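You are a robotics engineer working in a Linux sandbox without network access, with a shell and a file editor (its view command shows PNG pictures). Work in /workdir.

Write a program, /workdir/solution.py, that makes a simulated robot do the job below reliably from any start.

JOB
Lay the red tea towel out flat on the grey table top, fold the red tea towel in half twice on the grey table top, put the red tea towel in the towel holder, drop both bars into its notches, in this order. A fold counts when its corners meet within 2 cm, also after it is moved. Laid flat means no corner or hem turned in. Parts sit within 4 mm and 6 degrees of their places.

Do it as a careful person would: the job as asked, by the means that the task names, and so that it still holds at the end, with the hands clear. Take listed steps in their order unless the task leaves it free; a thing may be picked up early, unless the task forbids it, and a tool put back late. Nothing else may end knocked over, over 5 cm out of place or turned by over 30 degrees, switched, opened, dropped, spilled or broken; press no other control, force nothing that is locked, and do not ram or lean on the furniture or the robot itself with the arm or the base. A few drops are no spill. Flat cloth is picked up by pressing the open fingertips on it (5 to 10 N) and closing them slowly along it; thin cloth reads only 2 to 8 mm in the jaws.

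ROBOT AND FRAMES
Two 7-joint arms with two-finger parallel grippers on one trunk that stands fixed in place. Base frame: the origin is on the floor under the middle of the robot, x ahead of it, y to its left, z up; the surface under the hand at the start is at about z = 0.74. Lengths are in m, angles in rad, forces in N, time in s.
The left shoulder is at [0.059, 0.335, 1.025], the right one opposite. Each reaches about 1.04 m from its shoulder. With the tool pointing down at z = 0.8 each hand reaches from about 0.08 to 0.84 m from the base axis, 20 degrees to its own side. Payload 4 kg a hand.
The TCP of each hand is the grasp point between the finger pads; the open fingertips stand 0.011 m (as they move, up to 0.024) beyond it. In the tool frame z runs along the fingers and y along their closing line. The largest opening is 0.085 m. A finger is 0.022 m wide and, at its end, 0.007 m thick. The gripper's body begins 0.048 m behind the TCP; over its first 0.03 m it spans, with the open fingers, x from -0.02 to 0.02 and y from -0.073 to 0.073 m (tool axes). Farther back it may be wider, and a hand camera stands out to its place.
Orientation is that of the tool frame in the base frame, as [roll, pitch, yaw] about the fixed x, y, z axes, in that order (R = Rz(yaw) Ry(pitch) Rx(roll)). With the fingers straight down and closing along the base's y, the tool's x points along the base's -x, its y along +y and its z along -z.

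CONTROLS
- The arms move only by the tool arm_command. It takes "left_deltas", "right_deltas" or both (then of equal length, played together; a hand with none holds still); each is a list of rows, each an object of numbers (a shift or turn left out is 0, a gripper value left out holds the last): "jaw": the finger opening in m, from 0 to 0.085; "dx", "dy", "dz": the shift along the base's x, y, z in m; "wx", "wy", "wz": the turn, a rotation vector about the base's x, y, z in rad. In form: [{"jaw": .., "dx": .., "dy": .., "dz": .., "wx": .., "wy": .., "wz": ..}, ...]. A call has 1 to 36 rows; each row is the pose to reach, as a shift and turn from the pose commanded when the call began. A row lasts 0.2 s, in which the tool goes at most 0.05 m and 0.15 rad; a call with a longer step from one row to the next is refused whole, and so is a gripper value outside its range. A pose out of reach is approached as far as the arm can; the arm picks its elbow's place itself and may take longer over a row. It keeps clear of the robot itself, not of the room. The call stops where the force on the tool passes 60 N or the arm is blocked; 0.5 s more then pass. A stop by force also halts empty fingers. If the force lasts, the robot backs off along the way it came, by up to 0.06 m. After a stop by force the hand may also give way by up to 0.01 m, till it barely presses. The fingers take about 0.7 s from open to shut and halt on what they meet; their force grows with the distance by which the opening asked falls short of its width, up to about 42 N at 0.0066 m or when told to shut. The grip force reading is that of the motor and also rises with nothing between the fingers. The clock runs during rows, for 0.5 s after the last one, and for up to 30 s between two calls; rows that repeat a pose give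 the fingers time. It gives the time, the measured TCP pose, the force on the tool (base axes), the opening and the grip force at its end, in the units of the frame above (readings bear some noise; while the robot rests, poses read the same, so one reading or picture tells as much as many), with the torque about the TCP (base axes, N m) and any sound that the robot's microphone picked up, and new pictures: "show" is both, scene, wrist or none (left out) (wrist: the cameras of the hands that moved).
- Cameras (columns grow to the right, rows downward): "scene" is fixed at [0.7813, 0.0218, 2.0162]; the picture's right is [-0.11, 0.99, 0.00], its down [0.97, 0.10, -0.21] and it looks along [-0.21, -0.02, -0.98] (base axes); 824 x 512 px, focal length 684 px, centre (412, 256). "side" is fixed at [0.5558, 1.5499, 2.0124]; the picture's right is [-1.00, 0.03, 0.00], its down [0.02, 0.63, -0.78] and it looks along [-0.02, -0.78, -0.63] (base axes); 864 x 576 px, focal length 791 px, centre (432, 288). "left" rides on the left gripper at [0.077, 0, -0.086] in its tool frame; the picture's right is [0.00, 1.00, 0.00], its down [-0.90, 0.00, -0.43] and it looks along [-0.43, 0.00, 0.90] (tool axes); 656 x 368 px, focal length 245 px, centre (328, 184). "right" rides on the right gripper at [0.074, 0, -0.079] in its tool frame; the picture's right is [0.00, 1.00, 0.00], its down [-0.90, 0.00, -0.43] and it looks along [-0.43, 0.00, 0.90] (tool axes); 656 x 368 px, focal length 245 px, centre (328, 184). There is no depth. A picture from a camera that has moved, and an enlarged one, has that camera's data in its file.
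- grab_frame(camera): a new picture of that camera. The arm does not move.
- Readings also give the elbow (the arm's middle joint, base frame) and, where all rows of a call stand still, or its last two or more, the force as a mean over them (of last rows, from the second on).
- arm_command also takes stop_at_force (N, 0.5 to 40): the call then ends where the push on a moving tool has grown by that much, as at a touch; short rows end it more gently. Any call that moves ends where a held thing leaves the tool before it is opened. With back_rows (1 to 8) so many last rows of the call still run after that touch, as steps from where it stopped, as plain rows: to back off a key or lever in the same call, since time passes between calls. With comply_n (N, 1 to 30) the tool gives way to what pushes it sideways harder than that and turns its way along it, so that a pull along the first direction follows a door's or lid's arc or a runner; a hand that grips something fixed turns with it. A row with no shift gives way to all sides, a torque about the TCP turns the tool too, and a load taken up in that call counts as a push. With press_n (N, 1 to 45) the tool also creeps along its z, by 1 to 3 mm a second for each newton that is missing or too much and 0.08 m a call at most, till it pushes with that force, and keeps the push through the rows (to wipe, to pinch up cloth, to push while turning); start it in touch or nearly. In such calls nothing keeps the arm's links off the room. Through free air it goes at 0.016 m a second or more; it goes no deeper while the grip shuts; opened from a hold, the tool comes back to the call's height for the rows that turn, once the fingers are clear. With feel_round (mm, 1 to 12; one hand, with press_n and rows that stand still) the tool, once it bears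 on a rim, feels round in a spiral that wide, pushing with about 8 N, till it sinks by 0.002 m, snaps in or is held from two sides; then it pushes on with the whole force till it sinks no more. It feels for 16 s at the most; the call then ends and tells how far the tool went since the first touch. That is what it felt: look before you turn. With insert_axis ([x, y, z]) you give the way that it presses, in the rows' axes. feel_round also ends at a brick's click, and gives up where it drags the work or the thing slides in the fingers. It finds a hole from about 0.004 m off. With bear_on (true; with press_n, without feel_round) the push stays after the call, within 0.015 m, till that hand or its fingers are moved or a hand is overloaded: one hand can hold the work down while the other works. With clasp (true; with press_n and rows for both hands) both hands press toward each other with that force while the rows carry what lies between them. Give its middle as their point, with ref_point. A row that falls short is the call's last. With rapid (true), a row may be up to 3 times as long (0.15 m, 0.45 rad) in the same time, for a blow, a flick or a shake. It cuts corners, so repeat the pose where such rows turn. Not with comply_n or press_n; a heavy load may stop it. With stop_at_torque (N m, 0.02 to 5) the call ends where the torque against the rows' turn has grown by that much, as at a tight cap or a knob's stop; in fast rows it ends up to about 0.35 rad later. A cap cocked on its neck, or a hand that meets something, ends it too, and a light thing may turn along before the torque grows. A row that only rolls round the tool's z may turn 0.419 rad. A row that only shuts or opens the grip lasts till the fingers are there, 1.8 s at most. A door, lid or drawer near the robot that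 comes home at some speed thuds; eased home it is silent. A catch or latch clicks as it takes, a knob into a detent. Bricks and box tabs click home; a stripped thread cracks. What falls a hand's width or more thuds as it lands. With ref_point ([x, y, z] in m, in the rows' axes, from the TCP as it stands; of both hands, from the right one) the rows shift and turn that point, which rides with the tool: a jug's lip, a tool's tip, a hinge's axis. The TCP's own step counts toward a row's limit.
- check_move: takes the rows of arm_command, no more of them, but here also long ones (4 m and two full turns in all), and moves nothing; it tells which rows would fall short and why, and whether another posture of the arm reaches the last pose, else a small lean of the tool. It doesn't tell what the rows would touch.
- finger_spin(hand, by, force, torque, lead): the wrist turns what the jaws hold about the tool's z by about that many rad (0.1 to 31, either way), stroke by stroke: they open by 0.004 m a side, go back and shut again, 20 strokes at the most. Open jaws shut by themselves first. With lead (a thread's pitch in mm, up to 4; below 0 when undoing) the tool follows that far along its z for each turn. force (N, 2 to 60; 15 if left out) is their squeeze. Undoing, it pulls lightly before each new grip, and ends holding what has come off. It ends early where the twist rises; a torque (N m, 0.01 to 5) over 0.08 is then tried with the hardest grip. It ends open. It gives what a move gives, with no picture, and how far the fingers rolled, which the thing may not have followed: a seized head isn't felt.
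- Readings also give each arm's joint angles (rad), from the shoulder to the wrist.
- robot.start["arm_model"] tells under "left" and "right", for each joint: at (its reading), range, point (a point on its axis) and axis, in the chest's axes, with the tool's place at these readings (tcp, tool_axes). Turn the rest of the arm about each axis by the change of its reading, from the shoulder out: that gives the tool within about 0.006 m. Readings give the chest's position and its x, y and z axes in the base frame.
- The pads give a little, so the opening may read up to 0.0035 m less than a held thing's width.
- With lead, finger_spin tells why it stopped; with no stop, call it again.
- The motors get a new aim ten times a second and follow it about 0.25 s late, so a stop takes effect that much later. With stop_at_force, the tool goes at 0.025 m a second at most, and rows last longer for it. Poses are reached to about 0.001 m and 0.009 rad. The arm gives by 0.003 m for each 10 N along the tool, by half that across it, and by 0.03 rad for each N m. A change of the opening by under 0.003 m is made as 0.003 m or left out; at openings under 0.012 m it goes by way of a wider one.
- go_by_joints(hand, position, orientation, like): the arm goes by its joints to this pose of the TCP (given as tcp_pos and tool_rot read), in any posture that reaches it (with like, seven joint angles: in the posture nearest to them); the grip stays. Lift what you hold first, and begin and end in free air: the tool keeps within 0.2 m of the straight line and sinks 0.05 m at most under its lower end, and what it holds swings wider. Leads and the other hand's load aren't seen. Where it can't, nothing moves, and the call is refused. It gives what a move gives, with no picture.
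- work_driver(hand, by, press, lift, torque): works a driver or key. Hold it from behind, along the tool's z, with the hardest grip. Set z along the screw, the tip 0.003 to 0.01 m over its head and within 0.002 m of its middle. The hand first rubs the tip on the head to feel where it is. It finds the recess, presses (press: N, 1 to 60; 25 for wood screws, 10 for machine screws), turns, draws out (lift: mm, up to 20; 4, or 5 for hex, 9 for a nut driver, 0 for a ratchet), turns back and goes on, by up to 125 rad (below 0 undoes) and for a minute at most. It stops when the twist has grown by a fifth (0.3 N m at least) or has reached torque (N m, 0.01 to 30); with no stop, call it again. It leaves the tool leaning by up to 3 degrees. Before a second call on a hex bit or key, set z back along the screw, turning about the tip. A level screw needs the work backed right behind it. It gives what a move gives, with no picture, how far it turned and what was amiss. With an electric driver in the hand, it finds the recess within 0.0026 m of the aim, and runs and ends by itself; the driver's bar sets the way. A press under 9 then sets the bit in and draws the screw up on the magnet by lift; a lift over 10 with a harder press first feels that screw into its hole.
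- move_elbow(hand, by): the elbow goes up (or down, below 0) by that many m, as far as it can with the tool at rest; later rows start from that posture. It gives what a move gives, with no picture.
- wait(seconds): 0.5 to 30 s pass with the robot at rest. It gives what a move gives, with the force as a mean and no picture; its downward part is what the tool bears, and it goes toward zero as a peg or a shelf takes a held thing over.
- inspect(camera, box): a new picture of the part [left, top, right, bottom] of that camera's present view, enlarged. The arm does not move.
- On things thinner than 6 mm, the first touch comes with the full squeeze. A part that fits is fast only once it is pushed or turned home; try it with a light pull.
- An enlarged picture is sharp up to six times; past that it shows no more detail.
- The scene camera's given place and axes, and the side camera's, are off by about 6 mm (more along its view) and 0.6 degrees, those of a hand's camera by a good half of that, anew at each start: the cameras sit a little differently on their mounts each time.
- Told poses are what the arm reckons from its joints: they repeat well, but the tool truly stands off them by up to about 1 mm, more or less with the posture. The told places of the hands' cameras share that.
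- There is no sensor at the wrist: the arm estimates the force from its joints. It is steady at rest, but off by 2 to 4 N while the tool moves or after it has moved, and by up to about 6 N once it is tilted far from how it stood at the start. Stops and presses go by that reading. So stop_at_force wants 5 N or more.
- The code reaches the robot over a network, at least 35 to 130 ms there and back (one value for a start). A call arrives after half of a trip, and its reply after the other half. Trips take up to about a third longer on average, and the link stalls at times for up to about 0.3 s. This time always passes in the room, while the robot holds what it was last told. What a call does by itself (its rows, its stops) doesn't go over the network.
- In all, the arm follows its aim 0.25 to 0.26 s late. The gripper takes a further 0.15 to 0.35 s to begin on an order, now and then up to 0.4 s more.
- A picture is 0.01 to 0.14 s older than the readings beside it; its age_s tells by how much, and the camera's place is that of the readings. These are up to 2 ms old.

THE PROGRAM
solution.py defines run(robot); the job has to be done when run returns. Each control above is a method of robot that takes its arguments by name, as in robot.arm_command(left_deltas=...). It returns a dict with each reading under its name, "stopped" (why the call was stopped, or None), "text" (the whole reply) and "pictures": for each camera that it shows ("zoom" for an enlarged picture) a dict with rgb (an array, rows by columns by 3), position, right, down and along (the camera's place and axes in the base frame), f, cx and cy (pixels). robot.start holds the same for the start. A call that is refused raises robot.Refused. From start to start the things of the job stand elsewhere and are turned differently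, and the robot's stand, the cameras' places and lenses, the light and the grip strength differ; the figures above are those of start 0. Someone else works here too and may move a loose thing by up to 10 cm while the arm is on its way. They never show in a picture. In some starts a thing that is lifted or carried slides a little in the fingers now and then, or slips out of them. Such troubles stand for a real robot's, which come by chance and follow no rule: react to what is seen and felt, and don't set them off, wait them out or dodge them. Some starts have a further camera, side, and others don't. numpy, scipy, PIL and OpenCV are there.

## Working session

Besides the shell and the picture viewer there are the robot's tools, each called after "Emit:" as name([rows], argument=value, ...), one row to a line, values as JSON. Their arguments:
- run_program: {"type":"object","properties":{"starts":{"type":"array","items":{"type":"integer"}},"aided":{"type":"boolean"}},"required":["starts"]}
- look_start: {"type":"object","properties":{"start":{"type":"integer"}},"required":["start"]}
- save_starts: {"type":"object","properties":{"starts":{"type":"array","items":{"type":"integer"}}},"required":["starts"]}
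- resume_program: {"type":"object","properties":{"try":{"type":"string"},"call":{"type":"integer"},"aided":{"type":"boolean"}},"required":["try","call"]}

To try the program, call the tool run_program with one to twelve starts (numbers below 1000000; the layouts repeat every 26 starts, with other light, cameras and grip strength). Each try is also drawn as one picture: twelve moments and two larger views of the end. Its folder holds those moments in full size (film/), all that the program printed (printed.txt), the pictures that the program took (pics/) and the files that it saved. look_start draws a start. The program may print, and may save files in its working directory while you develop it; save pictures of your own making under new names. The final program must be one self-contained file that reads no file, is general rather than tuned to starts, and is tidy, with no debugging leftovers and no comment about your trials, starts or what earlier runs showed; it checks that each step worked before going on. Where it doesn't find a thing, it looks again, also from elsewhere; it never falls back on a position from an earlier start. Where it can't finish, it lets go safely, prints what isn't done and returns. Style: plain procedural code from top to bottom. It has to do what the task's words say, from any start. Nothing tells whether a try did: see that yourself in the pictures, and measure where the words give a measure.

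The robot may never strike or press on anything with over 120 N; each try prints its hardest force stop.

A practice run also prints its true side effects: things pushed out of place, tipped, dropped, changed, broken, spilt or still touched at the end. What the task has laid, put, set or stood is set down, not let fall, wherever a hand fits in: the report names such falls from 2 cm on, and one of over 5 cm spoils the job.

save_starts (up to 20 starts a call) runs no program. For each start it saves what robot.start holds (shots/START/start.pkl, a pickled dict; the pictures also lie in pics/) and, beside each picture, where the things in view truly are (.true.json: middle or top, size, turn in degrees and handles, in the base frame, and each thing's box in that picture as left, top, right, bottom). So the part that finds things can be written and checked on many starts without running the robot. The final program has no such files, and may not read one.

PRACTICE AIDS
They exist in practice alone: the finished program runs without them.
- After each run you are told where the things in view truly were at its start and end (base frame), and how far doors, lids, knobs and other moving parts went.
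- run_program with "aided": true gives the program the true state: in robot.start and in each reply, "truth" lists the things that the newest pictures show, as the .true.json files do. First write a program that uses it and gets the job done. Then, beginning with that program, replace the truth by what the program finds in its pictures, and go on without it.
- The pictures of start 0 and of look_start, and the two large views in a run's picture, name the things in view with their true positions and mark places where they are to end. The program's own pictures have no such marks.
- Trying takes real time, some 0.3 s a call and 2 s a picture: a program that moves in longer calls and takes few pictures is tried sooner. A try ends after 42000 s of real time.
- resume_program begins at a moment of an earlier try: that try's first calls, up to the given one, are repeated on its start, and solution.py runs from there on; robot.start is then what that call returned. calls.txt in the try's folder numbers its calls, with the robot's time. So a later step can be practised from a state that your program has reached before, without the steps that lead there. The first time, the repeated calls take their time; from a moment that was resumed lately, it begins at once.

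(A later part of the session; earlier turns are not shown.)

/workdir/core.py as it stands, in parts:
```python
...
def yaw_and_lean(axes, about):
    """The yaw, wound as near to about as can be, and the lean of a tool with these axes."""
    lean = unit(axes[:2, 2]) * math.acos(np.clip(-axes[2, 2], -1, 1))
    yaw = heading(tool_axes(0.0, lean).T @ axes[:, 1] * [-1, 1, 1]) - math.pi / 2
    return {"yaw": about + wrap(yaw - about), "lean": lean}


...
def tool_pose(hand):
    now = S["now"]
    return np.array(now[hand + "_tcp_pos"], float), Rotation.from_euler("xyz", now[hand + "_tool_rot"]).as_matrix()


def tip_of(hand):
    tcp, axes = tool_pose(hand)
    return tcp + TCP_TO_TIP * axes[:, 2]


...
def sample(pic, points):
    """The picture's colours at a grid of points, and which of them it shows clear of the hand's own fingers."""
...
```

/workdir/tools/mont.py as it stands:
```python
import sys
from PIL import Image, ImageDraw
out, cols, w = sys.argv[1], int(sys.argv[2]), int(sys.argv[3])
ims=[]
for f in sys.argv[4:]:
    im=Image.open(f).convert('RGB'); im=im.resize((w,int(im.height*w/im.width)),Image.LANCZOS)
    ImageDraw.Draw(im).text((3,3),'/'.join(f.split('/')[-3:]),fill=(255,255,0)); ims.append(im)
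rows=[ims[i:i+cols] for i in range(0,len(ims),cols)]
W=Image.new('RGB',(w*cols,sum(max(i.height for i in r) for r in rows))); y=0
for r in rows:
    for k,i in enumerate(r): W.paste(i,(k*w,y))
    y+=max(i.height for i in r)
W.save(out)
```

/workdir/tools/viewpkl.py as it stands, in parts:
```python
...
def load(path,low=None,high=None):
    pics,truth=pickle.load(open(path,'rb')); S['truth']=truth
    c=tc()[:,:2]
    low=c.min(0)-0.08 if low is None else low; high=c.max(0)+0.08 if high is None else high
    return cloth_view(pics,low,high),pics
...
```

```bash
cd /workdir; cat dev.py bars.py solution.py tools/solution_full.py; cat tools/fake3.py; cat tools/exp_064.py | head -5; ls tools; ls runs | tail -5
```

```text
import time, pickle, os, re
T0=time.time()
START=int(re.search(r'start(\d+)',os.getcwd()).group(1)) if 'start' in os.getcwd() else -1
def log(*a):
    with open('log.txt','a') as f: print(*[np.round(x,3).tolist() if isinstance(x,np.ndarray) else round(x,4) if isinstance(x,float) else x for x in a],file=f)
def begin(robot):
    S['robot']=robot; note(robot.start); S['arms']=robot.start['arm_model']
    for h in HANDS: read_hand(h)
    S['cams']=dict(robot.start.get('pictures') or {})
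def cam(name):
    if name not in S['cams']:
        S['cams'][name]=note(S['robot'].grab_frame(camera=name))['pictures'][name]
    return S['cams'][name]
def thing(name,key=None):
    return [t for t in S['truth'] if t['name']==name and (key is None or key in t)]
def tc(): return np.array(thing('red tea towel')[0]['own_corners'])
def st(tag):
    n=S['now']; t=thing('red tea towel') if 'truth' in S else None
    log(f"[{tag}] t={n['time_s']} real={time.time()-T0:.0f}", *(f"{h[0]}:{np.round(tip_of(h),3).tolist()} y{math.degrees(S[h]['yaw']):.0f} w={n[h+'_width']} F={n[h+'_contact_force']}" for h in HANDS))
    if t and tag[0]!='_': log('      ',t[0]['own_corners'],t[0]['lies_open'],t[0]['top_z'], {k:v for k,v in t[0].items() if k not in ('name','centre','corners','top_z','own_corners','lies_open','box')} or '')
NS=[0]
def keep(tag,rgb):
    NS[0]+=1; cv2.imwrite(f'v{NS[0]:02d}_{tag}.jpg',np.clip(rgb,0,255).astype(np.uint8)[...,::-1],[cv2.IMWRITE_JPEG_QUALITY,90])
def zoom(name,c,r,tag=None):
    if name=='side' and 'side' not in S['cams']: name='scene'
    pic=cam(name); u=project(pic,c); k=pic['f']*r/((np.array(c)-pic['position'])@pic['along']); h,w=pic['rgb'].shape[:2]
    b=[max(0,u[0]-k*w/h),max(0,u[1]-k),min(w,u[0]+k*w/h),min(h,u[1]+k)]
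    try: p=note(S['robot'].inspect(camera=name,box=[int(x) for x in b]))['pictures']['zoom']
    except Exception as e: log('zoom failed',e); return None
    if tag: keep(tag,p['rgb'])
    return p
def snap(name,tag=None):
    p=note(S['robot'].grab_frame(camera=name))['pictures'][name]
    if tag: keep(tag,p['rgb'])
    return p
def draw(view,tips=(),marks=()):
    im=np.ascontiguousarray(np.clip(view['rgb'],0,255).astype(np.uint8)); im[~view['known']]//=3
    P=lambda p:tuple(int(round(x)) for x in ((np.asarray(p)[:2]-view['low'])/view['cell'])[::-1])
    for p,f in zip(view['outline'][::2],view['free'][::2]): cv2.circle(im,P(p),0,(0,255,0) if f else (255,0,255))
    for t in tips:
        for e in t['edges']: cv2.line(im,P(t['point']),P(t['point']+0.03*e),(0,0,255),1)
        cv2.putText(im,f"{math.degrees(t['angle']):.0f} b{t['blunt']*1000:.0f} w{t['weave']:.1f} {t['runs'][0]*100:.0f}/{t['runs'][1]*100:.0f}",(min(P(t['point'])[0],im.shape[1]-140),P(t['point'])[1]),0,0.45,(0,255,255) if t['clean'] else (255,255,0),1)
    for m in marks: cv2.circle(im,P(m),4,(0,255,255),1)
    return im
def show(tag,view,tips=(),marks=(),pics=None):
    if view is None: log('no view',tag); return
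    if 'truth' in S and thing('red tea towel'): marks=list(marks)+list(tc())
    keep(tag,draw(view,tips,marks))
    if pics: pickle.dump((pics,S.get('truth')),open(f'v{NS[0]:02d}_{tag}.pkl','wb'))
def jaws(h,tag):
    if not P.get('jaws'): return
    p=note(S['robot'].inspect(camera=h,box=[228,150,428,262]))['pictures']['zoom']; keep(tag+h[0],p['rgb'])
P=dict(flap=0.5,tries=9,attempts=1,explicit=int(START in (3,13)),slack1=0.009,slack2=0.012,slack3=0.015,jaws=0)
def jw(h,tag): keep(tag,note(S['robot'].inspect(camera=h,box=[218,126,438,250]))['pictures']['zoom']['rgb'])
def set_table(tb):
    near=tb[0]-0.345; S['wall']=tb[1]-0.499
    S['table']=dict(right=tb[1]-0.134,near=near,far=tb[0]+0.345,left=tb[1]+0.499,middle=tb[1]+0.183,front=max(near+0.035,0.37))
def gaps():
    if 'truth' not in S or not thing('red tea towel'): return ''
    c=tc(); return np.round([norm(c[i]-c[j]) for i,j in ((0,1),(3,2),(0,3),(1,2),(0,2),(1,3))],3)
def truth_of(name):
    return [(t['centre'],t['yaw'],t.get('tilt')) for t in thing(name,'centre')] if 'truth' in S else ''
def dump(tag,pic):
    pickle.dump((pic,S.get('truth')),open(f'v{NS[0]:02d}_{tag}.pkl','wb'))
def restore(robot,folder,jaws=None):
    import ast
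    S['robot']=robot; note(robot.start); S['cams']={}; S['arms']=robot.start.get('arm_model') or pickle.load(open('/workdir/shots/13/start.pkl','rb'))['arm_model']
    for h in HANDS:
        read_hand(h); S[h]['jaw']=0.0 if width(h)<0.012 else None
    lines=open(f'/workdir/runs/{folder}/log.txt').read().split('\n')
    z=[l for l in lines if l.startswith('zone')][0]
    S['table']=ast.literal_eval(z[5:z.index('}')+1]); S['holder']=np.array(ast.literal_eval(z[z.index('}')+2:z.index(']')+1]))
    S['wall']=S['table']['left']-TABLE[1]
    m=[np.array(ast.literal_eval(l[6:l.index(']')+1])) for l in lines if l.startswith('mount')]
    if m: S['mount']=dict(zip(HANDS,m)); S['calibrated']=True
    with open('log.txt','a') as f:
        print(z,file=f)
        for l in lines:
            if l.startswith('mount'): print(l,file=f)
TR=[]
def trace(rows,options):
    n=S['now']; TR.append((rows,{k:v for k,v in options.items()},{k:v for k,v in n.items() if k.endswith(('angles','elbow','tcp_pos','tool_rot')) or k=='time_s'}))
    pickle.dump(TR,open('joints.pkl','wb'))
def watch(hand,course):
    low,high=np.transpose(S['arms'][hand]['range']); room=np.minimum(course-low,high-course).min(0); w=wall_gap(hand,course)
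    if room.min()<0.05 or w<0.03: log('   watch',hand,'joint',int(room.argmin())+1,float(room.min()),'wall',float(w))
def on_plane(pic, pixels, z):
    px = np.asarray(pixels, float)
    ray = pic["along"] + ((px[..., :1] - pic["cx"]) * pic["right"] + (px[..., 1:] - pic["cy"]) * pic["down"]) / pic["f"]
    return pic["position"] + ray * (z - pic["position"][2]) / ray[..., 2:]
# ---------------------------------------------------------------- the bars

def box_corners(pose, size, height):
    """The corners of a level rectangle round a pose."""
    return [at(p, height) for p in placed(pose, np.array([[-1, -1], [-1, 1], [1, 1], [1, -1]]) * size / 2)]


def see_holder():
    """Measures the holder from above with the right hand's camera; gives its pose and the enlarged picture."""
    for tries in range(5):
        guess = S["holder"]
        jaw = 0.0 if holds("right") else 0.085
        pic = look({"right": {**over("right", guess[:2], math.pi, 0.44 + 0.02 * tries, 0.22), "jaw": jaw}})["right"]
        pose = rough_holder(pic, guess[:2] - 0.35, guess[:2] + 0.35)
        if pose is not None and norm(pose[:2] - guess[:2]) < 0.025:
            pic = enlarged("right", pic, box_corners(pose, HOLDER + (0.13, 0.08), RIM))
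            exact = exact_holder(pic, pose)
            keep("holder", pic["rgb"]); dump("holder", pic); log("holder", pose, exact is not None and exact.round(4).tolist(), S.get("fit"), truth_of("towel holder"))
            if exact is not None:
                S["holder"] = np.r_[exact[:3], 0.0]
                return S["holder"], pic
        elif pose is None:
            pose = rough_holder(grab("scene"), *EVERYWHERE)
        S["holder"] = guess if pose is None else pose
    raise Trouble("the holder is not found")


def notch_line(holder, side):
    """The pose of a bar that sits in the holder's left (side 1) or right (side -1) pair of notches."""
    return np.r_[holder[:2] + side * NOTCH_AT * across(along(holder[2])), holder[2], NOTCH_FLOOR - (CAP - SHAFT) / 2]


def lies_on(bar, line):
    return norm(bar[:2] - line[:2]) < 0.05 and abs((bar[:2] - line[:2]) @ across(along(line[2]))) < 0.015 and abs(wrap(bar[2] - line[2], math.pi)) < 0.1


def sits(bar, line):
    """Whether a measured bar lies where a seated one does."""
    if bar is None:
        return False
    off = np.r_[(bar - line)[:2] @ turn([0, 0, line[2]])[:2, :2], wrap(bar[2] - line[2], math.pi), bar[3] - line[3]]
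    log("seated?", off.round(4).tolist(), S.get("fit"))
    return bool(np.all(np.abs(off) < [0.003, 0.004, 0.025, 0.005]))


def loose_bars(holder, taken):
    """Yields rough poses of bars that are not in their notches, looking in one place after the other."""
    for offset in ((-0.2, 0.0), (0.0, 0.0), None, (-0.1, 0.25), (0.2, 0.0)):
        if offset is None:
            bars = rough_bars(grab("scene"), *EVERYWHERE)
        else:
            xy = holder[:2] + offset
            bars = rough_bars(look({"right": {**over("right", xy, math.pi, 0.4), "jaw": 0.05}})["right"], xy - 0.35, xy + 0.35)
        log("bars at", offset, [b.round(3).tolist() for b in bars])
        yield from (bar for bar in sorted(bars, key=lambda b: (b[3] < 0.03, b[0])) if not any(lies_on(bar, line) for line in taken))


def see_bar(guess):
    """Measures a bar from close above; None if it is not there."""
    for _ in range(3):
        yaw = math.pi + wrap(guess[2] + math.pi / 2, math.pi)
        pic = look({"right": {**over("right", guess[:2], yaw, guess[3] + 0.24, 0.1), "jaw": 0.05}})["right"]
        bars = rough_bars(pic, guess[:2] - 0.28, guess[:2] + 0.28)
        bar = min(bars, key=lambda b: norm(b[:2] - guess[:2]) + 2 * abs((b[:2] - guess[:2]) @ across(along(guess[2]))), default=None)
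        if bar is None:
            return None
        if norm(bar[:2] - guess[:2]) < 0.025:
            pic = enlarged("right", pic, box_corners(bar, np.array([BAR + 0.07, 0.12]), bar[3]))
            exact = exact_bar(pic, bar)
            keep("bar", pic["rgb"]); dump("bar", pic); log("bar", bar, exact is not None and exact.round(4).tolist(), S.get("fit"), truth_of("dark wooden bar"))
            if exact is not None:
                return np.r_[exact[:3], exact[3] if exact[3] > 0.006 else 0.0]
        guess = bar
    return None


def bar_grip(pose, yaw, offset, pitch, lift=0.0):
    """The hand's goal on a bar's shaft, so far from its middle and leaning along it by pitch."""
    tip = at(pose[:2] + offset * along(yaw), pose[3] + CAP / 2 + lift) + (0.008 - 0.008 * abs(pitch)) * tool_axes(yaw, pitch * along(yaw))[:, 2]
    return {"tip": tip, "yaw": yaw, "lean": pitch * along(yaw)}


def plan_grip(bar, line, holder):
    """Yaws at the bar and at its notches, offset and pitch with which the arm reaches both and the fingers clear the prongs."""
    prongs = placed(holder, np.array([(u * HOLDER[0] / 2, v * NOTCH_AT + w) for u in (-1, 1) for v in (-1, 1) for w in (-0.02, 0.0, 0.02)]))
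    plans = []
    for yaws in ((wrap(bar[2], math.pi) + i * math.pi, line[2] + j * math.pi) for i in range(3) for j in range(3)):
        for offset in np.linspace(-0.06, 0.06, 13):
            near = np.abs((prongs - bar[:2] - offset * along(yaws[0])) @ np.array([along(yaws[0]), across(along(yaws[0]))]).T)
            touches = np.any((near[:, 0] < 0.026) & (near[:, 1] < 0.054))
            for pitch in np.linspace(-0.5, 0.5, 11):
                plans.append((abs(offset) * 8 + abs(pitch) + touches + 0.05 * abs(yaws[0] - yaws[1]) + 0.1 * abs(yaws[1] - math.pi), *yaws, offset, pitch))
    for _, first, second, offset, pitch in sorted(plans):
        goals = [bar_grip(pose, yaw, offset, pitch, lift) for pose, yaw in ((bar, first), (line, second)) for lift in (0.0, 0.08)]
        spans = [posture("right", g["tip"], tool_axes(g["yaw"], g["lean"])) for g in goals]
        if all(0.277 < s < 0.71 and b < 1.88 for s, b in spans) and all(yaw_room("right", g["tip"], g["yaw"]) > 0.3 for g in goals):
            return first, second, offset, pitch
    raise Retry("a bar is out of reach")


def lower(goal):
    """Lowers the right hand gently to its goal; gives by how much something keeps it higher."""
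    move({"right": goal}, speed=0.02, stop_at_force=6)
    return tip_of("right")[2] - goal["tip"][2]


def check_bar_held():
    if not SHAFT - 0.005 < width("right") < SHAFT + 0.002:
        raise Retry("the bar is not in the hand")


def rise(height):
    move({"right": {"tip": at(S["right"]["tip"], max(height, S["right"]["tip"][2] - TOP))}})


def set_bar(bar, side):
    """Takes a bar and lowers it into a pair of notches, shifting it lengthwise if an end cap lands on the prongs."""
    line = notch_line(S["holder"], side)
    first, second, offset, pitch = plan_grip(bar, line, S["holder"])
    log("plan", first, second, offset, pitch)
    move({"right": [{**bar_grip(bar, first, offset, pitch, 0.09), "jaw": 0.026}, bar_grip(bar, first, offset, pitch, 0.025)]})
    if lower(bar_grip(bar, first, offset, pitch)) > 0.005:
        raise Retry("the fingers met something beside the bar")
    move({"right": [{"jaw": 0.0}, {}, {}, {}]})
    check_bar_held()
    carry = CARRY - line[3]
    pic = move({"right": [bar_grip(bar, first, offset, pitch, max(0.01, CARRY - bar[3])), bar_grip(line, second, offset, pitch, carry)]},
               speed=0.12, show="wrist")["pictures"]["right"]
    check_bar_held()
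    seen = rough_holder(pic, line[:2] - 0.35, line[:2] + 0.35)
    log("holder still?", None if seen is None else (seen - S["holder"]).round(3).tolist(), truth_of("dark wooden bar"))
    if seen is None or norm(seen[:2] - S["holder"][:2]) > 0.012 or abs(seen[2] - S["holder"][2]) > 0.06:
        line = notch_line(see_holder()[0], side)
        second += wrap(line[2] - second, math.pi)
    move({"right": [bar_grip(line, second, offset, pitch, carry), bar_grip(line, second, offset, pitch, 0.032)]}, speed=0.12)
    check_bar_held()
    heights = []
    for shift in (0.0, 0.003, -0.003, 0.006, -0.006, 0.01, -0.01, 0.0):
        goal = bar_grip(line, second, offset + shift, pitch)
        if heights:
            move({"right": [{"tip": S["right"]["tip"] + 0.005 * UP}, {"tip": goal["tip"] + (heights[-1] + 0.005) * UP}]})
        heights.append(lower(goal)); log("shift", shift, "high", heights[-1])
        if heights[-1] < max(0.007, heights[0] - 0.006):
            return


def drop_bars():
    """Goes on until the pictures show a bar seated in each pair of notches."""
    for _ in range(8):
        try:
            holder, pic = see_holder()
            lines = {side: notch_line(holder, side) for side in (-1, 1)}
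            bars = rough_bars(pic, holder[:2] - 0.25, holder[:2] + 0.25)
            seated = [side for side, line in lines.items() if sits(exact_bar(pic, line), line)]
            taken = [side for side, line in lines.items() if side in seated or any(lies_on(bar, line) for bar in bars)]
            if len(taken) == 2:
                seated += [side for side in taken if side not in seated and sits(see_bar(lines[side]), lines[side])]
            log("seated", seated, "taken", taken)
            if len(seated) == 2:
                return
            side = next(s for s in lines if s not in (seated if len(taken) == 2 else taken))
            guesses = [lines[side]] if side in taken else loose_bars(holder, [lines[s] for s in taken])
            bar = next((b for b in map(see_bar, guesses) if b is not None), None)
            if bar is None:
                raise Retry("no loose bar is seen")
            set_bar(bar, side)
        except Retry as why:
            log("again:", str(why)[:70])
            if holds("right"):
                lower({"tip": at(S["right"]["tip"], 0.003)})
        move({"right": [{"jaw": 0.026}, {}, {}, {}]})
        rise(0.14)
    raise Trouble("the bars are not both in their notches")
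for f in ('core','find','cloth','fold','bars','main','dev','exp'): exec(open(f'/workdir/{f}.py').read())
def run(robot):
    restore(robot,'030_start13'); P['jaws']=1
    try:
        survey_poses(np.array([.527,-.035]),[(.3,.13,.22,2.3,0),(.3,.13,.22,3.0,0),(.35,.13,.215,3.1,0),(.35,.13,.215,3.1,.6),(.35,.13,.215,3.6,.6),(.35,.13,.215,2.3,.6),(.35,.13,.215,2.3,0),
          (.33,.2,.2,2.3,0),(.33,.2,.2,3.0,0),(.33,.2,.2,3.0,.6),(.4,.17,.19,3.0,.6),(.4,.08,.21,3.0,.6),(.4,.13,.28,3.0,.6),(.33,.13,.28,3.0,.6),(.3,.13,.22,3.0,.6),(.35,.13,.215,3.1,.6)])
    except (Trouble,Retry) as why: log('TROUBLE',why)
for f in ('core','find','cloth','fold','bars','main','dev','exp'): exec(open(f'/workdir/{f}.py').read())
def run(robot):
    begin(robot)
    try:
        S['holder']=find_holder(); find_zone(robot.start['pictures']['scene'])
        stow_towel()
        drop_bars(); log('BARS')
    except (Trouble,Retry) as why: log('TROUBLE',why)
    st('end'); log('gaps',gaps(),truth_of('towel holder'),truth_of('dark wooden bar'))
import sys
argv=sys.argv; __name__='x'
exec(open('/workdir/tools/fake.py').read())
P['fake']=1
for kv in argv[1:]: P[kv.split('=')[0]]=float(kv.split('=')[1])
cloth_view=lambda *a:1; show=lambda *a,**k:None
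for i in LAY:
    tb=setup(i); T=S['table']; print(tb,end='')
    m=np.array([T['front']+SHORT/4,strip_y()]); survey_pictures(); look({h: over(h, m+[0,SIDE[h]*.2], side_yaw(h), 0.27, 0.2) for h in HANDS})
    sp=dict(middle=m,way=along(math.pi/2),length=.494,breadth=.178,view=0); P['lying']=at(m+[-.089,.247],0)
    edge_from=lambda v,p,w,b:.025 if b==0.01 else .053
    c=stage('E',lambda:take_end(sp)); stage('sw',lambda:swing_out(c))
    s=stage('K',lambda:take_flag(kpair()[0]))
    if s: stage('land',lambda:land(s,.178))
    if P.get('v'): [print('\n   ',l[1],l[2].round(2),l[3].round(2),round(l[4],2),end='') for l in L if 'strain' in l[0]]
    print([l for l in L if 'off' in l[0] or 'winding' in l[0]][:2] or ''); L.clear()
def saved_view(folder):
    import glob
    pics,_=pickle.load(open(sorted(glob.glob(f'/workdir/runs/{folder}/v*_measure.pkl'))[-1],'rb')); return zone_view(pics,0.004)
def jz(h,tag): keep(tag,note(S['robot'].inspect(camera=h,box=[258,150,398,229]))['pictures']['zoom']['rgb'])
def tryit(f,*a,**k):
__pycache__
brief.py
cloth_021.py
cloth_024.py
cloth_028.py
cloth_030.py
cloth_045.py
cloth_052.py
cloth_053.py
cloth_056.py
cloth_old.py
core_052.py
core_056.py
corners.py
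damage.py
ed.py
exp009.py
exp_049.py
exp_051.py
exp_062.py
exp_064.py
f1scan.py
f2scan.py
fake.py
fake2.py
fake3.py
flatfit.py
fold_021.py
fold_024.py
fold_028.py
fold_030.py
fold_042.py
fold_043.py
fold_045.py
fold_052.py
fold_053.py
fold_056.py
fold_060.py
guard.py
ik.py
ikfit.py
last.sh
main_052.py
main_053.py
main_060.py
mont.py
names.py
short.py
solution_045.py
solution_051.py
solution_full.py
tbars.py
tbars2.py
tedge.py
tfind.py
tfind2.py
twist.py
viewpkl.py
062_start13
063_start13
064_start13
065_start13
066_start13
```

```bash
cd /workdir; cat tools/fake.py; cat runs/065_start13/log.txt | cut -c1-330; ls runs/065_start13; cat tools/last.sh
```

```text
# kinematic dry run (least-change IK) of the fold / carry / look / bar motions for all table places
import pickle,sys
for f in ('core','find','cloth','fold','bars','main','dev','exp'): exec(open(f'/workdir/{f}.py').read())
L=[]
def log(*a): L.append(a)
def st(*a): pass
def gaps(): return ''
def trace(*a): pass
def keep(*a): pass
def jw(*a): pass
def edge_middle(box,way,reach): return box['middle']+way*reach
def dump(*a): pass
def watch(*a): pass
def close_look(aims):
    look({h: {**over(h, t["point"] + 0.02 * t["inward"], yaw, 0.225, 0.24), "jaw": 0.07} for h, (t, yaw) in aims.items()}); return {h:t for h,(t,y) in aims.items()}
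class Fake:
    class Refused(Exception): pass
    def __init__(s,start):
        s.q={h:np.array(start[h+'_joint angles'],float) for h in HANDS}; s.t=0; s.stat={}; s.jaw=dict.fromkeys(HANDS,0.085); s.grip=0.004
    def rep(s):
        d={'stopped':None,'text':'','time_s':s.t,'chest position':[0,0,1.025],'pictures':{h:{'position':np.zeros(3),'right':UP,'down':UP,'along':UP,'rgb':0} for h in HANDS}}
        for h in HANDS:
            p,ax,_=arm_at(h,s.q[h]); d.update({h+'_tcp_pos':p[-1],h+'_tool_rot':Rotation.from_matrix(ax).as_euler('xyz'),h+'_width':max(s.grip,s.jaw[h]),h+'_joint angles':s.q[h].tolist()})
        return d
    def grab_frame(s,camera): return s.rep()
    def tally(s):
        x=s.stat; x['gap']=min(x.get('gap',9),clearance(s.q)); x['wall']=min(x.get('wall',9),wall_gap('right',[s.q['right']]))
        for h in HANDS:
            lo,hi=np.transpose(S['arms'][h]['range']); room=np.minimum(s.q[h]-lo,hi-s.q[h])
            if room.min()<x.get('room',(9,))[0]: x['room']=(room.min(),h[0]+str(room.argmin()+1))
    def go_by_joints(s,hand,position,orientation,like):
        dev=norm(arm_at(hand,(s.q[hand]+like)/2)[0][-1]-position); s.stat['dev']=max(s.stat.get('dev',0),dev*(1 if holds(hand) else 0.3)); s.q[hand]=np.array(like); s.stat['n']=s.stat.get('n',0)+1; s.t+=2; s.tally(); return s.rep()
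    def arm_command(s,**k):
        hs=[h for h in HANDS if h+'_deltas' in k]; base={h:arm_at(h,s.q[h]) for h in hs}; prev={h:np.zeros(6) for h in hs}; n=len(k[hs[0]+'_deltas']); assert 1<=n<=36
        for i in range(n):
            for h in hs:
                row=k[h+'_deltas'][i]; v=np.array([row[x] for x in ('dx','dy','dz','wx','wy','wz')]); s.jaw[h]=row.get('jaw',s.jaw[h]); assert 0<=s.jaw[h]<=0.085
                assert norm(v[:3]-prev[h][:3])<=0.05 and norm(turn_vector(turn(v[3:])@turn(prev[h][3:]).T))<=0.15,(v,prev); prev[h]=v
                for _ in range(3):
                    p,ax,J=arm_at(h,s.q[h]); e=np.r_[base[h][0][-1]+v[:3]-p[-1],turn_vector(turn(v[3:])@base[h][1]@ax.T)]
                    s.q[h]=s.q[h]+J.T@np.linalg.solve(J@J.T+1e-5*np.eye(6),e)
            s.tally()
        s.t+=0.2*n+0.5
        return s.rep()
def stage(name,fn):
    S['robot'].stat={}; r=None
    try: r=fn(); err=''
    except Retry as e: err='!!'+str(e)
    x=S['robot'].stat; room=x.get('room',(9,''))
    print(f" {name}:"+(f"g{x['gap']*1000:.0f}" if x.get('gap',9)<0.06 else '')+(f"w{x['wall']*1000:.0f}" if x.get('wall',9)<0.05 else '')+(f"[{room[1]} {room[0]:.2f}]" if room[0]<0.1 else '')+(f"e{x['n']}" if 'n' in x else '')+(f"d{x['dev']*1000:.0f}" if x.get('dev',0)>0.004 else '')+''.join('FLIP' for h in HANDS if abs(S['robot'].q[h][2])>1.4)+err,end='',flush=True); return r
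LAY={0:(.578,.026),1:(.678,-.424),4:(.578,-.374),5:(.678,.026),6:(.778,.026),7:(.578,-.174),9:(.728,-.324),10:(.728,-.024),13:(.628,-.024),15:(.678,-.074),17:(.578,-.274),11:(.778,-.224),8:(.628,-.224),14:(.778,-.124)}
def setup(i):
    tb=LAY[i]; start=pickle.load(open(f'/workdir/shots/{i}/start.pkl','rb')); S['arms']=start['arm_model']; S['now']=start
    for h in HANDS: S.pop(h,None)
    S['robot']=Fake(start); note(S['robot'].rep())
    for h in HANDS: read_hand(h)
    set_table(tb); S['holder']=np.array([tb[0]-.06,tb[1]-.3,0,0]); return tb
if __name__=='__main__':
  only=sys.argv[1].split(',') if len(sys.argv)>1 else None
  for kv in sys.argv[2:]: P[kv.split('=')[0]]=float(kv.split('=')[1])
  want=lambda k: only is None or k in only
  for i in LAY:
    tb=setup(i); T=S['table']; print(tb,end='')
    stage('sv',survey_pictures); m=np.array([T['front']+SHORT/2,T['middle']])
    ends=[dict(point=np.array([T['front']+.02,T['middle']+k*.245]),inward=unit([1,-k]),clean=True) for k in (1,-1)]
    if want('flat'):
      _zv,_ft=zone_view,find_tips
      zone_view=lambda *a:None; show=lambda *a,**k:None
      for holder in HANDS:
        def seq():
            global find_tips,zone_view
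            move({OTHER[holder]: park(OTHER[holder], T['middle'])})
            take_tip(holder,dict(point=np.array([tb[0]-.1,T['middle']+.05*SIDE[holder]]),inward=along(1.0+i),clean=True))
            y=np.clip(0.0,T['middle']-.15,T['middle']+.15)
            find_tips=lambda v:[dict(point=np.array([T['near']+.07,y]),inward=along(0.2*SIDE[holder]),clean=True)]; zone_view=lambda *a:1
            take_lowest(holder); zone_view=lambda *a:None
            lay_diagonal(); k=HANDS[i%2]; hand_over(OTHER[k])
            find_tips=lambda v:[dict(point=S[k]['tip'][:2]+[-.26,-SIDE[k]*.39],inward=unit([1,SIDE[k]*.2]),clean=True,angle=1.5,weave=1)]; zone_view=lambda *a:1
            take_peak(OTHER[k]); zone_view=lambda *a:None
            span=stretch(.39,.38,LONG); draw_in(span,SHORT,T['front']+SHORT-.015,.014); let_go(); survey_pictures()
        stage('open'+holder[0],seq)
      zone_view,find_tips=_zv,_ft
      stage('cal',lambda:[look({h: over(h, m+[0,SIDE[h]*.16], side_yaw(h) + SIDE[h] * by, height, 0.2) for h in HANDS}) for by, height in ((0.0, 0.26), (math.pi / 2, 0.3), (math.pi, 0.26), (math.pi, 0.44), (math.pi / 2, 0.44))]+[survey_pictures(),look({h: over(h, m+[0,SIDE[h]*.2], side_yaw(h), 0.27, 0.2) for h in HANDS})])
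      stage('hem',lambda:lay_from_hem(ends,0.0))
      def drop(hs):
        move(pair(T['near']+.08,.39,.38,yaw=math.pi,lean=(0,0),jaw=0.0))
        for h in hs: S[h]['jaw']=0.04
        put_down()
      stage('pd',lambda:[drop(x) for x in ([],['left'],['right'])])
    if want('fold'):
      stage('f1',lambda:[survey_pictures(),first_fold(dict(middle=m,way=np.array([0,1.]),length=LONG,breadth=SHORT))])
      m=np.array([T['front']+SHORT/4,np.clip(0.05, T['middle'], T['left']-LONG/2-.02)]); survey_pictures(); look({h: over(h, m+[0,SIDE[h]*.2], side_yaw(h), 0.27, 0.2) for h in HANDS})
      def see_stack(hand,middle,way,base=0.0):
        look({hand: {**over(hand, middle, math.pi + wrap(heading(way) - math.pi / 2, math.pi), 0.32, 0.2), "jaw": 0.085}}); return dict(middle=middle,way=way,length=.246,breadth=.178,view=0)
      def fold_point(box,sense,inset): return box['middle']-across(box['way'])*box['breadth']/2+sense*box['way']*(box['length']/2-inset)
      edge_from=lambda *a:.123
      edge_from=lambda v,p,w,b:.247 if b==0.012 else .03 if b==0.01 else .123
      sp=dict(middle=m,way=along(math.pi/2+P.get('skew',0)),length=.494,breadth=.178,view=0)
      edge_from=lambda v,p,w,b:.247 if b==0.012 else .03 if b==0.01 else .053 if b==0.008 else .123
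      cloth_view=lambda *a:1; show=lambda *a,**k:None
      e=stage('edge',lambda:to_edge(sp))
      c=stage('door',lambda:second_fold(*e)); print([np.round(l[1],2).tolist() for l in L if l[0]=='flap lean'],end='')
      g=None if c is None else stage('sq',lambda:square_up(c))
      if g is not None:
        b=stage('lk',lambda:[look({'right':over('right',S['holder'][:2],math.pi,.44,.22)}),see_stack('right',g,np.array([0,-1.]))])
        stage('in',lambda:[into_holder(b[1]),log('END',S['right']['tip'][:2]-S['holder'][:2],S['right']['yaw']),see_stack('right',S['holder'][:2],np.array([0,-1.]))])
        print([(np.round(l[1],3).tolist(),round(math.degrees(l[2])-180)) for l in L if l[0]=='END'][-1:],end='')
        def fb():
            look({"right": over("right", S['holder'][:2] + [0.0, 0.1], math.pi, 0.44, 0.22)}); move({"left": park("left", S["table"]["middle"])})
            pinch_ridge({'right':S['holder'][:2]},[0,1.],.05,.016); move({"right": {"tip": at(S['holder'][:2], 0.55)}}, speed=0.15); put_down()
        stage('fb',fb)
    if want('bars'):
      move({'left':park('left',T['middle'])}); S['robot'].grip=SHAFT; rough_holder=lambda *a:S['holder']
      for side,dx,dy,a in ((-1,-.17,0.05,1.5),(1,-.24,-0.01,1.65)):
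        def seq():
            look({'right':{**over('right',S['holder'][:2],math.pi,.44,.22),'jaw':.085}}); look({"right": over("right", S['holder'][:2]-[.2,0], math.pi, 0.4)})
            bar=np.r_[S['holder'][:2]+[dx,dy],a,0]
            look({"right":over("right", bar[:2], math.pi + wrap(bar[2] + math.pi / 2, math.pi), 0.24, 0.1)})
            set_bar(bar,side); move({"right": [{"jaw": 0.026}, {}, {}, {}]}); rise(0.14)
        stage('bar',seq)
    print([l for l in L if 'winding' in l[0]][:2] or ''); L.clear()
zone {'near': 0.28, 'front': 0.37, 'far': 0.97, 'left': 0.474, 'right': -0.097, 'middle': 0.189} [0.566, -0.324, 0.0, 0.0] [-0.18, -0.097]
mount [0.0006, 0.0013, 0.0005, 0.0015, 0.0026, 0.003] 0.0226
mount [-0.0002, -0.0015, -0.0002, -0.0049, -0.0002, 0.0002] 0.0325
box [0.456, 0.19] 90.0 0.4936 0.1783 0.0079 0.0062 [0.001, 0.008, 0.003, 0.004] [0.501, 0.19] free 1.0
   elbow left 0.414 -0.2309 -0.227 2.9 None
fold end [0.545, -0.039] [0.548, -0.036]
[shut] t=211.3 real=61 l:[0.39, 0.519, 0.99] y180 w=0.0852 F=[-0.4, -0.4, -0.5] r:[0.527, -0.035, 0.743] y270 w=0.0063 F=[2.1, 0.7, 7.1]
       [[0.372, 0.436, 0.754], [0.376, 0.431, 0.751], [0.379, -0.06, 0.741], [0.379, -0.055, 0.743]] 0.5 0.755 
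mid K-E [-0.037, -0.011, -0.153] [-0.03, -0.013, -0.161] lying [0.372, 0.426]
u30 K-E [-0.042, 0.013, -0.152] [-0.037, 0.007, -0.16] lying [0.372, 0.426]
u35 K-E [-0.038, 0.039, -0.148] [-0.037, 0.028, -0.158] lying [0.372, 0.426]
[flag] t=221.6 real=153 l:[0.394, 0.496, 0.89] y90 w=0.0852 F=[-1.4, -0.4, 0.2] r:[0.394, 0.315, 0.955] y138 w=0.0024 F=[-0.5, -0.1, -0.9]
       [[0.37, 0.428, 0.754], [0.375, 0.423, 0.751], [0.359, 0.343, 0.797], [0.358, 0.354, 0.807]] 0.24 0.967 
hem [0.09, -0.209, 0.974] inward [-0.019, -0.978, -0.208] 0.35
in K-E [-0.031, 0.046, -0.148] [-0.031, 0.035, -0.158] lying [0.372, 0.426]
K K-E [-0.03, 0.049, -0.151] [-0.027, 0.034, -0.158] lying [0.372, 0.426]
[K] t=238.7 real=383 l:[0.368, 0.328, 0.816] y89 w=0.0027 F=[-0.6, 0.5, 0.1] r:[0.394, 0.315, 0.955] y138 w=0.0024 F=[-0.3, 0.2, -0.5]
       [[0.37, 0.428, 0.754], [0.375, 0.423, 0.751], [0.367, 0.349, 0.797], [0.364, 0.364, 0.804]] 0.25 0.967 
   tight 0.0185 10 13
[level] t=242.1 real=438 l:[0.395, 0.273, 0.92] y180 w=0.0024 F=[3.7, 0.4, -2.8] r:[0.529, 0.278, 0.92] y90 w=0.0024 F=[-6.4, 1.1, 0.3]
       [[0.37, 0.428, 0.754], [0.375, 0.423, 0.751], [0.37, 0.278, 0.927], [0.37, 0.288, 0.943]] 0.26 0.949 
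span 0.1401 [0.008, 0.019, 0.235, 0.228, 0.229, 0.235]
   tight 0.025 0 12
[landed] t=245.4 real=485 l:[0.394, 0.402, 0.758] y180 w=0.0024 F=[3.9, -0.6, 0.3] r:[0.528, 0.41, 0.753] y90 w=0.0024 F=[-8.2, -1.5, 2.8]
       [[0.373, 0.433, 0.754], [0.377, 0.428, 0.751], [0.368, 0.408, 0.764], [0.369, 0.421, 0.779]] 0.25 0.784 
[0.007, 0.02, 0.028, 0.025, 0.027, 0.03]
[free] t=247.8 real=506 l:[0.39, 0.462, 0.84] y180 w=0.0216 F=[-1.7, -0.3, -1.1] r:[0.538, 0.377, 0.858] y90 w=0.0123 F=[-2.8, 0.8, -0.2]
       [[0.373, 0.435, 0.75], [0.374, 0.433, 0.747], [0.371, 0.427, 0.755], [0.376, 0.442, 0.755]] 0.26 0.759 
[0.004, 0.016, 0.009, 0.01, 0.01, 0.012]
gaps [0.004, 0.016, 0.009, 0.01, 0.01, 0.012]
box [0.455, 0.315] -91.0 0.2489 0.1785 0.006 0.0049 [0.003, 0.004, 0.001, 0.008] [0.256, 0.183] free 1.0
[stack] t=253.3 real=515 l:[0.391, 0.755, 0.99] y180 w=0.0216 F=[-2.4, 0.8, 0.3] r:[0.431, 0.272, 0.948] y180 w=0.0852 F=[-0.7, 1.4, -0.7]
       [[0.373, 0.435, 0.75], [0.374, 0.433, 0.747], [0.371, 0.427, 0.755], [0.376, 0.442, 0.755]] 0.26 0.759 
calls.txt
film
film.png
joints.pkl
log.txt
pics
printed.txt
solution.py
v01_fold.jpg
v01_fold.pkl
v02_E.jpg
v03_u30l.jpg
v03_u30l.pkl
v04_u35l.jpg
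v04_u35l.pkl
v05_flag.jpg
v06_beforel.jpg
v06_beforel.pkl
v07_inl.jpg
v07_inl.pkl
v08_Kl.jpg
v08_Kl.pkl
v09_levell.jpg
v09_levell.pkl
v10_levelr.jpg
v10_levelr.pkl
v11_landedl.jpg
v11_landedl.pkl
v12_landedr.jpg
v12_landedr.pkl
v13_stack.jpg
v13_stack.pkl
cd /workdir; date; d=$(ls -td runs/0* | head -1); echo $d; tail -n +4 $d/log.txt | grep -v -E "${3:-^   tight}" | cut -c1-200; python3 tools/mont.py /tmp/m.jpg ${1:-4} ${2:-450} $d/v*.jpg
```

```bash
cd /workdir/runs/065_start13; python3 ../../tools/mont.py /tmp/m.jpg 3 640 v03_u30l.jpg v04_u35l.jpg v05_flag.jpg v06_beforel.jpg v07_inl.jpg v08_Kl.jpg v09_levell.jpg v10_levelr.jpg v11_landedl.jpg v12_landedr.jpg v13_stack.jpg v01_fold.jpg; cat ../066_start13/log.txt | cut -c1-250 | tail -18
```

```text
mount [0.0006, 0.0013, 0.0005, 0.0015, 0.0026, 0.003] 0.0226
mount [-0.0002, -0.0015, -0.0002, -0.0049, -0.0002, 0.0002] 0.0325
(0.3, 0.13, 0.22, 2.3, 0) K [-0.04, 0.028, -0.153] d [-0.001, 0.007, 0.009] out 8.5 rad -7.1 lean [0.043, 0.072] 0.428
(0.3, 0.13, 0.22, 3.0, 0) K [-0.023, 0.048, -0.151] d [0.014, -0.002, 0.005] out -0.4 rad -7.4 lean [0.038, 0.074] 0.428
(0.35, 0.13, 0.215, 3.1, 0) K [-0.018, 0.058, -0.149] d [0.009, 0.0, 0.002] out 0.7 rad -2.9 lean [0.105, 0.194] 0.428
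(0.35, 0.13, 0.215, 3.1, 0.6) K [0.002, 0.083, -0.134] d [0.003, -0.003, 0.0] out -2.6 rad -1.5 lean [-0.002, 0.599] 0.428
(0.35, 0.13, 0.215, 3.6, 0.6) K [0.039, 0.074, -0.134] d [0.002, -0.005, 0.0] out -4.4 rad -1.9 lean [-0.001, 0.6] 0.428
(0.35, 0.13, 0.215, 2.3, 0.6) K [-0.056, 0.053, -0.139] d [0.007, 0.006, 0.007] out 8.1 rad -6.6 lean [-0.003, 0.602] 0.428
(0.35, 0.13, 0.215, 2.3, 0) K [-0.025, 0.038, -0.154] d [-0.002, 0.008, 0.007] out 9.4 rad -4.5 lean [0.099, 0.196] 0.428
(0.33, 0.2, 0.2, 2.3, 0) K [-0.029, 0.037, -0.154] d [0.016, -0.001, 0.0] out -1.0 rad -3.1 lean [0.025, 0.052] 0.428
(0.33, 0.2, 0.2, 3.0, 0) K [-0.032, 0.039, -0.152] d [0.024, -0.004, -0.002] out -4.4 rad -3.8 lean [0.022, 0.056] 0.428
(0.33, 0.2, 0.2, 3.0, 0.6) K [-0.032, 0.074, -0.135] d [0.011, -0.01, -0.006] out -11.7 rad -1.8 lean [0.001, 0.599] 0.428
(0.4, 0.17, 0.19, 3.0, 0.6) K [-0.018, 0.07, -0.139] d [0.005, -0.015, -0.006] out -16.1 rad -2.0 lean [0.001, 0.6] 0.428
(0.4, 0.08, 0.21, 3.0, 0.6) K [-0.011, 0.09, -0.13] d [0.004, -0.003, 0.0] out -2.5 rad -2.0 lean [0.001, 0.602] 0.428
(0.4, 0.13, 0.28, 3.0, 0.6) K [0.045, 0.087, -0.124] d [0.0, -0.005, -0.001] out -4.7 rad -2.0 lean [-0.002, 0.599] 0.428
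(0.33, 0.13, 0.28, 3.0, 0.6) K [0.029, 0.095, -0.124] d [0.003, -0.001, 0.002] out 0.4 rad -1.6 lean [0.005, 0.599] 0.428
(0.3, 0.13, 0.22, 3.0, 0.6) K [-0.014, 0.094, -0.127] d [0.003, -0.016, -0.007] out -17.0 rad -4.1 lean [-0.0, 0.602] 0.428
(0.35, 0.13, 0.215, 3.1, 0.6) K [-0.01, 0.082, -0.135] d [0.0, -0.017, -0.007] out -18.2 rad -2.8 lean [-0.004, 0.599] 0.428
```

View /tmp/m.jpg

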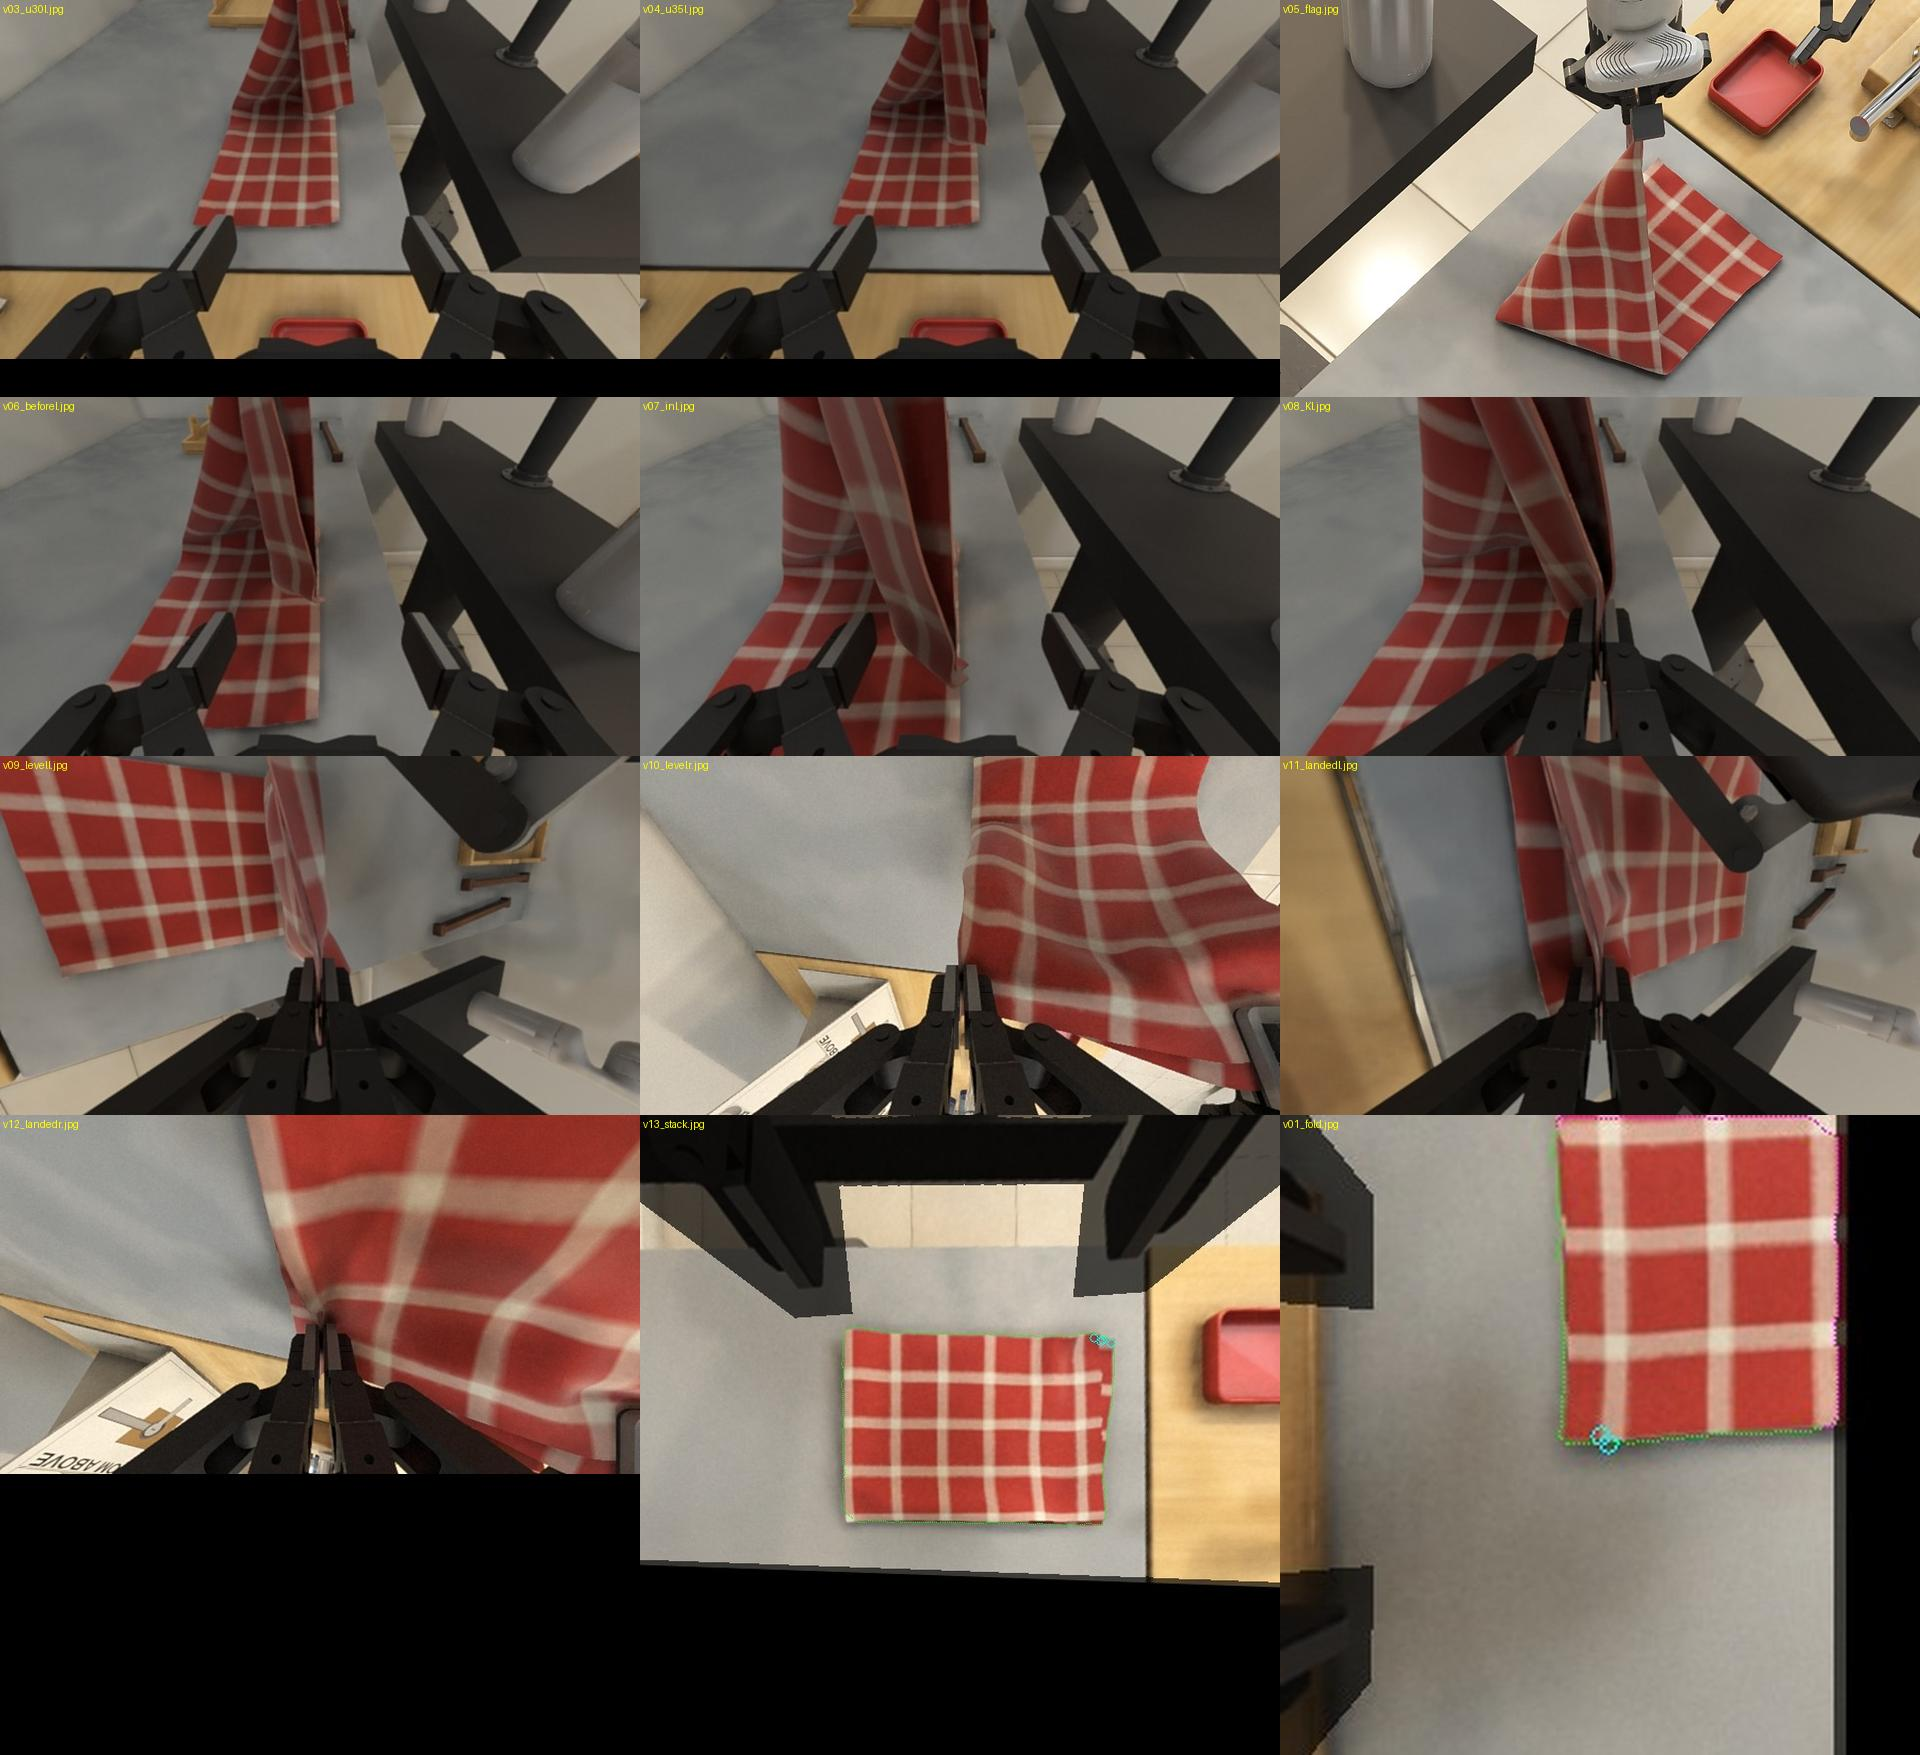

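```bash
cd /workdir; cp fold.py tools/fold_066.py; cp exp.py tools/exp_066.py; cp main.py tools/main_066.py
cat > /tmp/t1.py <<'EOF'
import sys
argv=sys.argv; __name__='x'
exec(open('/workdir/tools/fake.py').read())
pic,truth=pickle.load(open('/workdir/runs/065_start13/v10_levelr.pkl','rb'))
TR=pickle.load(open('/workdir/runs/065_start13/joints.pkl','rb'))
n=[t[2] for t in TR if abs(t[2]['time_s']-242.1)<0.06][0]
S['now']={**n,'left_width':.0024,'right_width':.0024}
for h in HANDS: print(h,tip_of(h),yaw_and_lean(tool_pose(h)[1],2.0))
ax=tool_pose('left')[1]; tip=tip_of('left')
c=np.array([t for t in truth if t['name']=='red tea towel'][0]['own_corners'])
print((c[2:]-tip)@ax)
x,z=np.meshgrid(np.arange(-0.03,0.12,0.0005),np.arange(-0.07,0.04,0.0005))
rgb,shown=sample(pic,tip+x[...,None]*ax[:,0]+z[...,None]*ax[:,2])
rgb[~shown]*=0.3
im=cv2.resize(rgb.astype(np.uint8),None,fx=3,fy=3)
for xx in (0,.02,.04,.06): cv2.line(im,(int((xx+.03)*6000),0),(int((xx+.03)*6000),660),(0,255,0))
for zz in (0,-.02,-.04): cv2.line(im,(0,int((zz+.07)*6000)),(900,int((zz+.07)*6000)),(0,255,0))
cv2.imwrite('/tmp/a.png',im[...,::-1])
EOF
python3 /tmp/t1.py
```

```text
left [0.39508739 0.27276246 0.91986525] {'yaw': 3.1433340972813095, 'lean': array([ 0.17567783, -0.54797723])}
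right [0.52877457 0.2777756  0.91990086] {'yaw': 1.5709903709989268, 'lean': array([0.18088112, 0.24439848])}
[[-0.02328089  0.00035886 -0.012868  ]
 [-0.020154    0.00011642 -0.03147347]]
```

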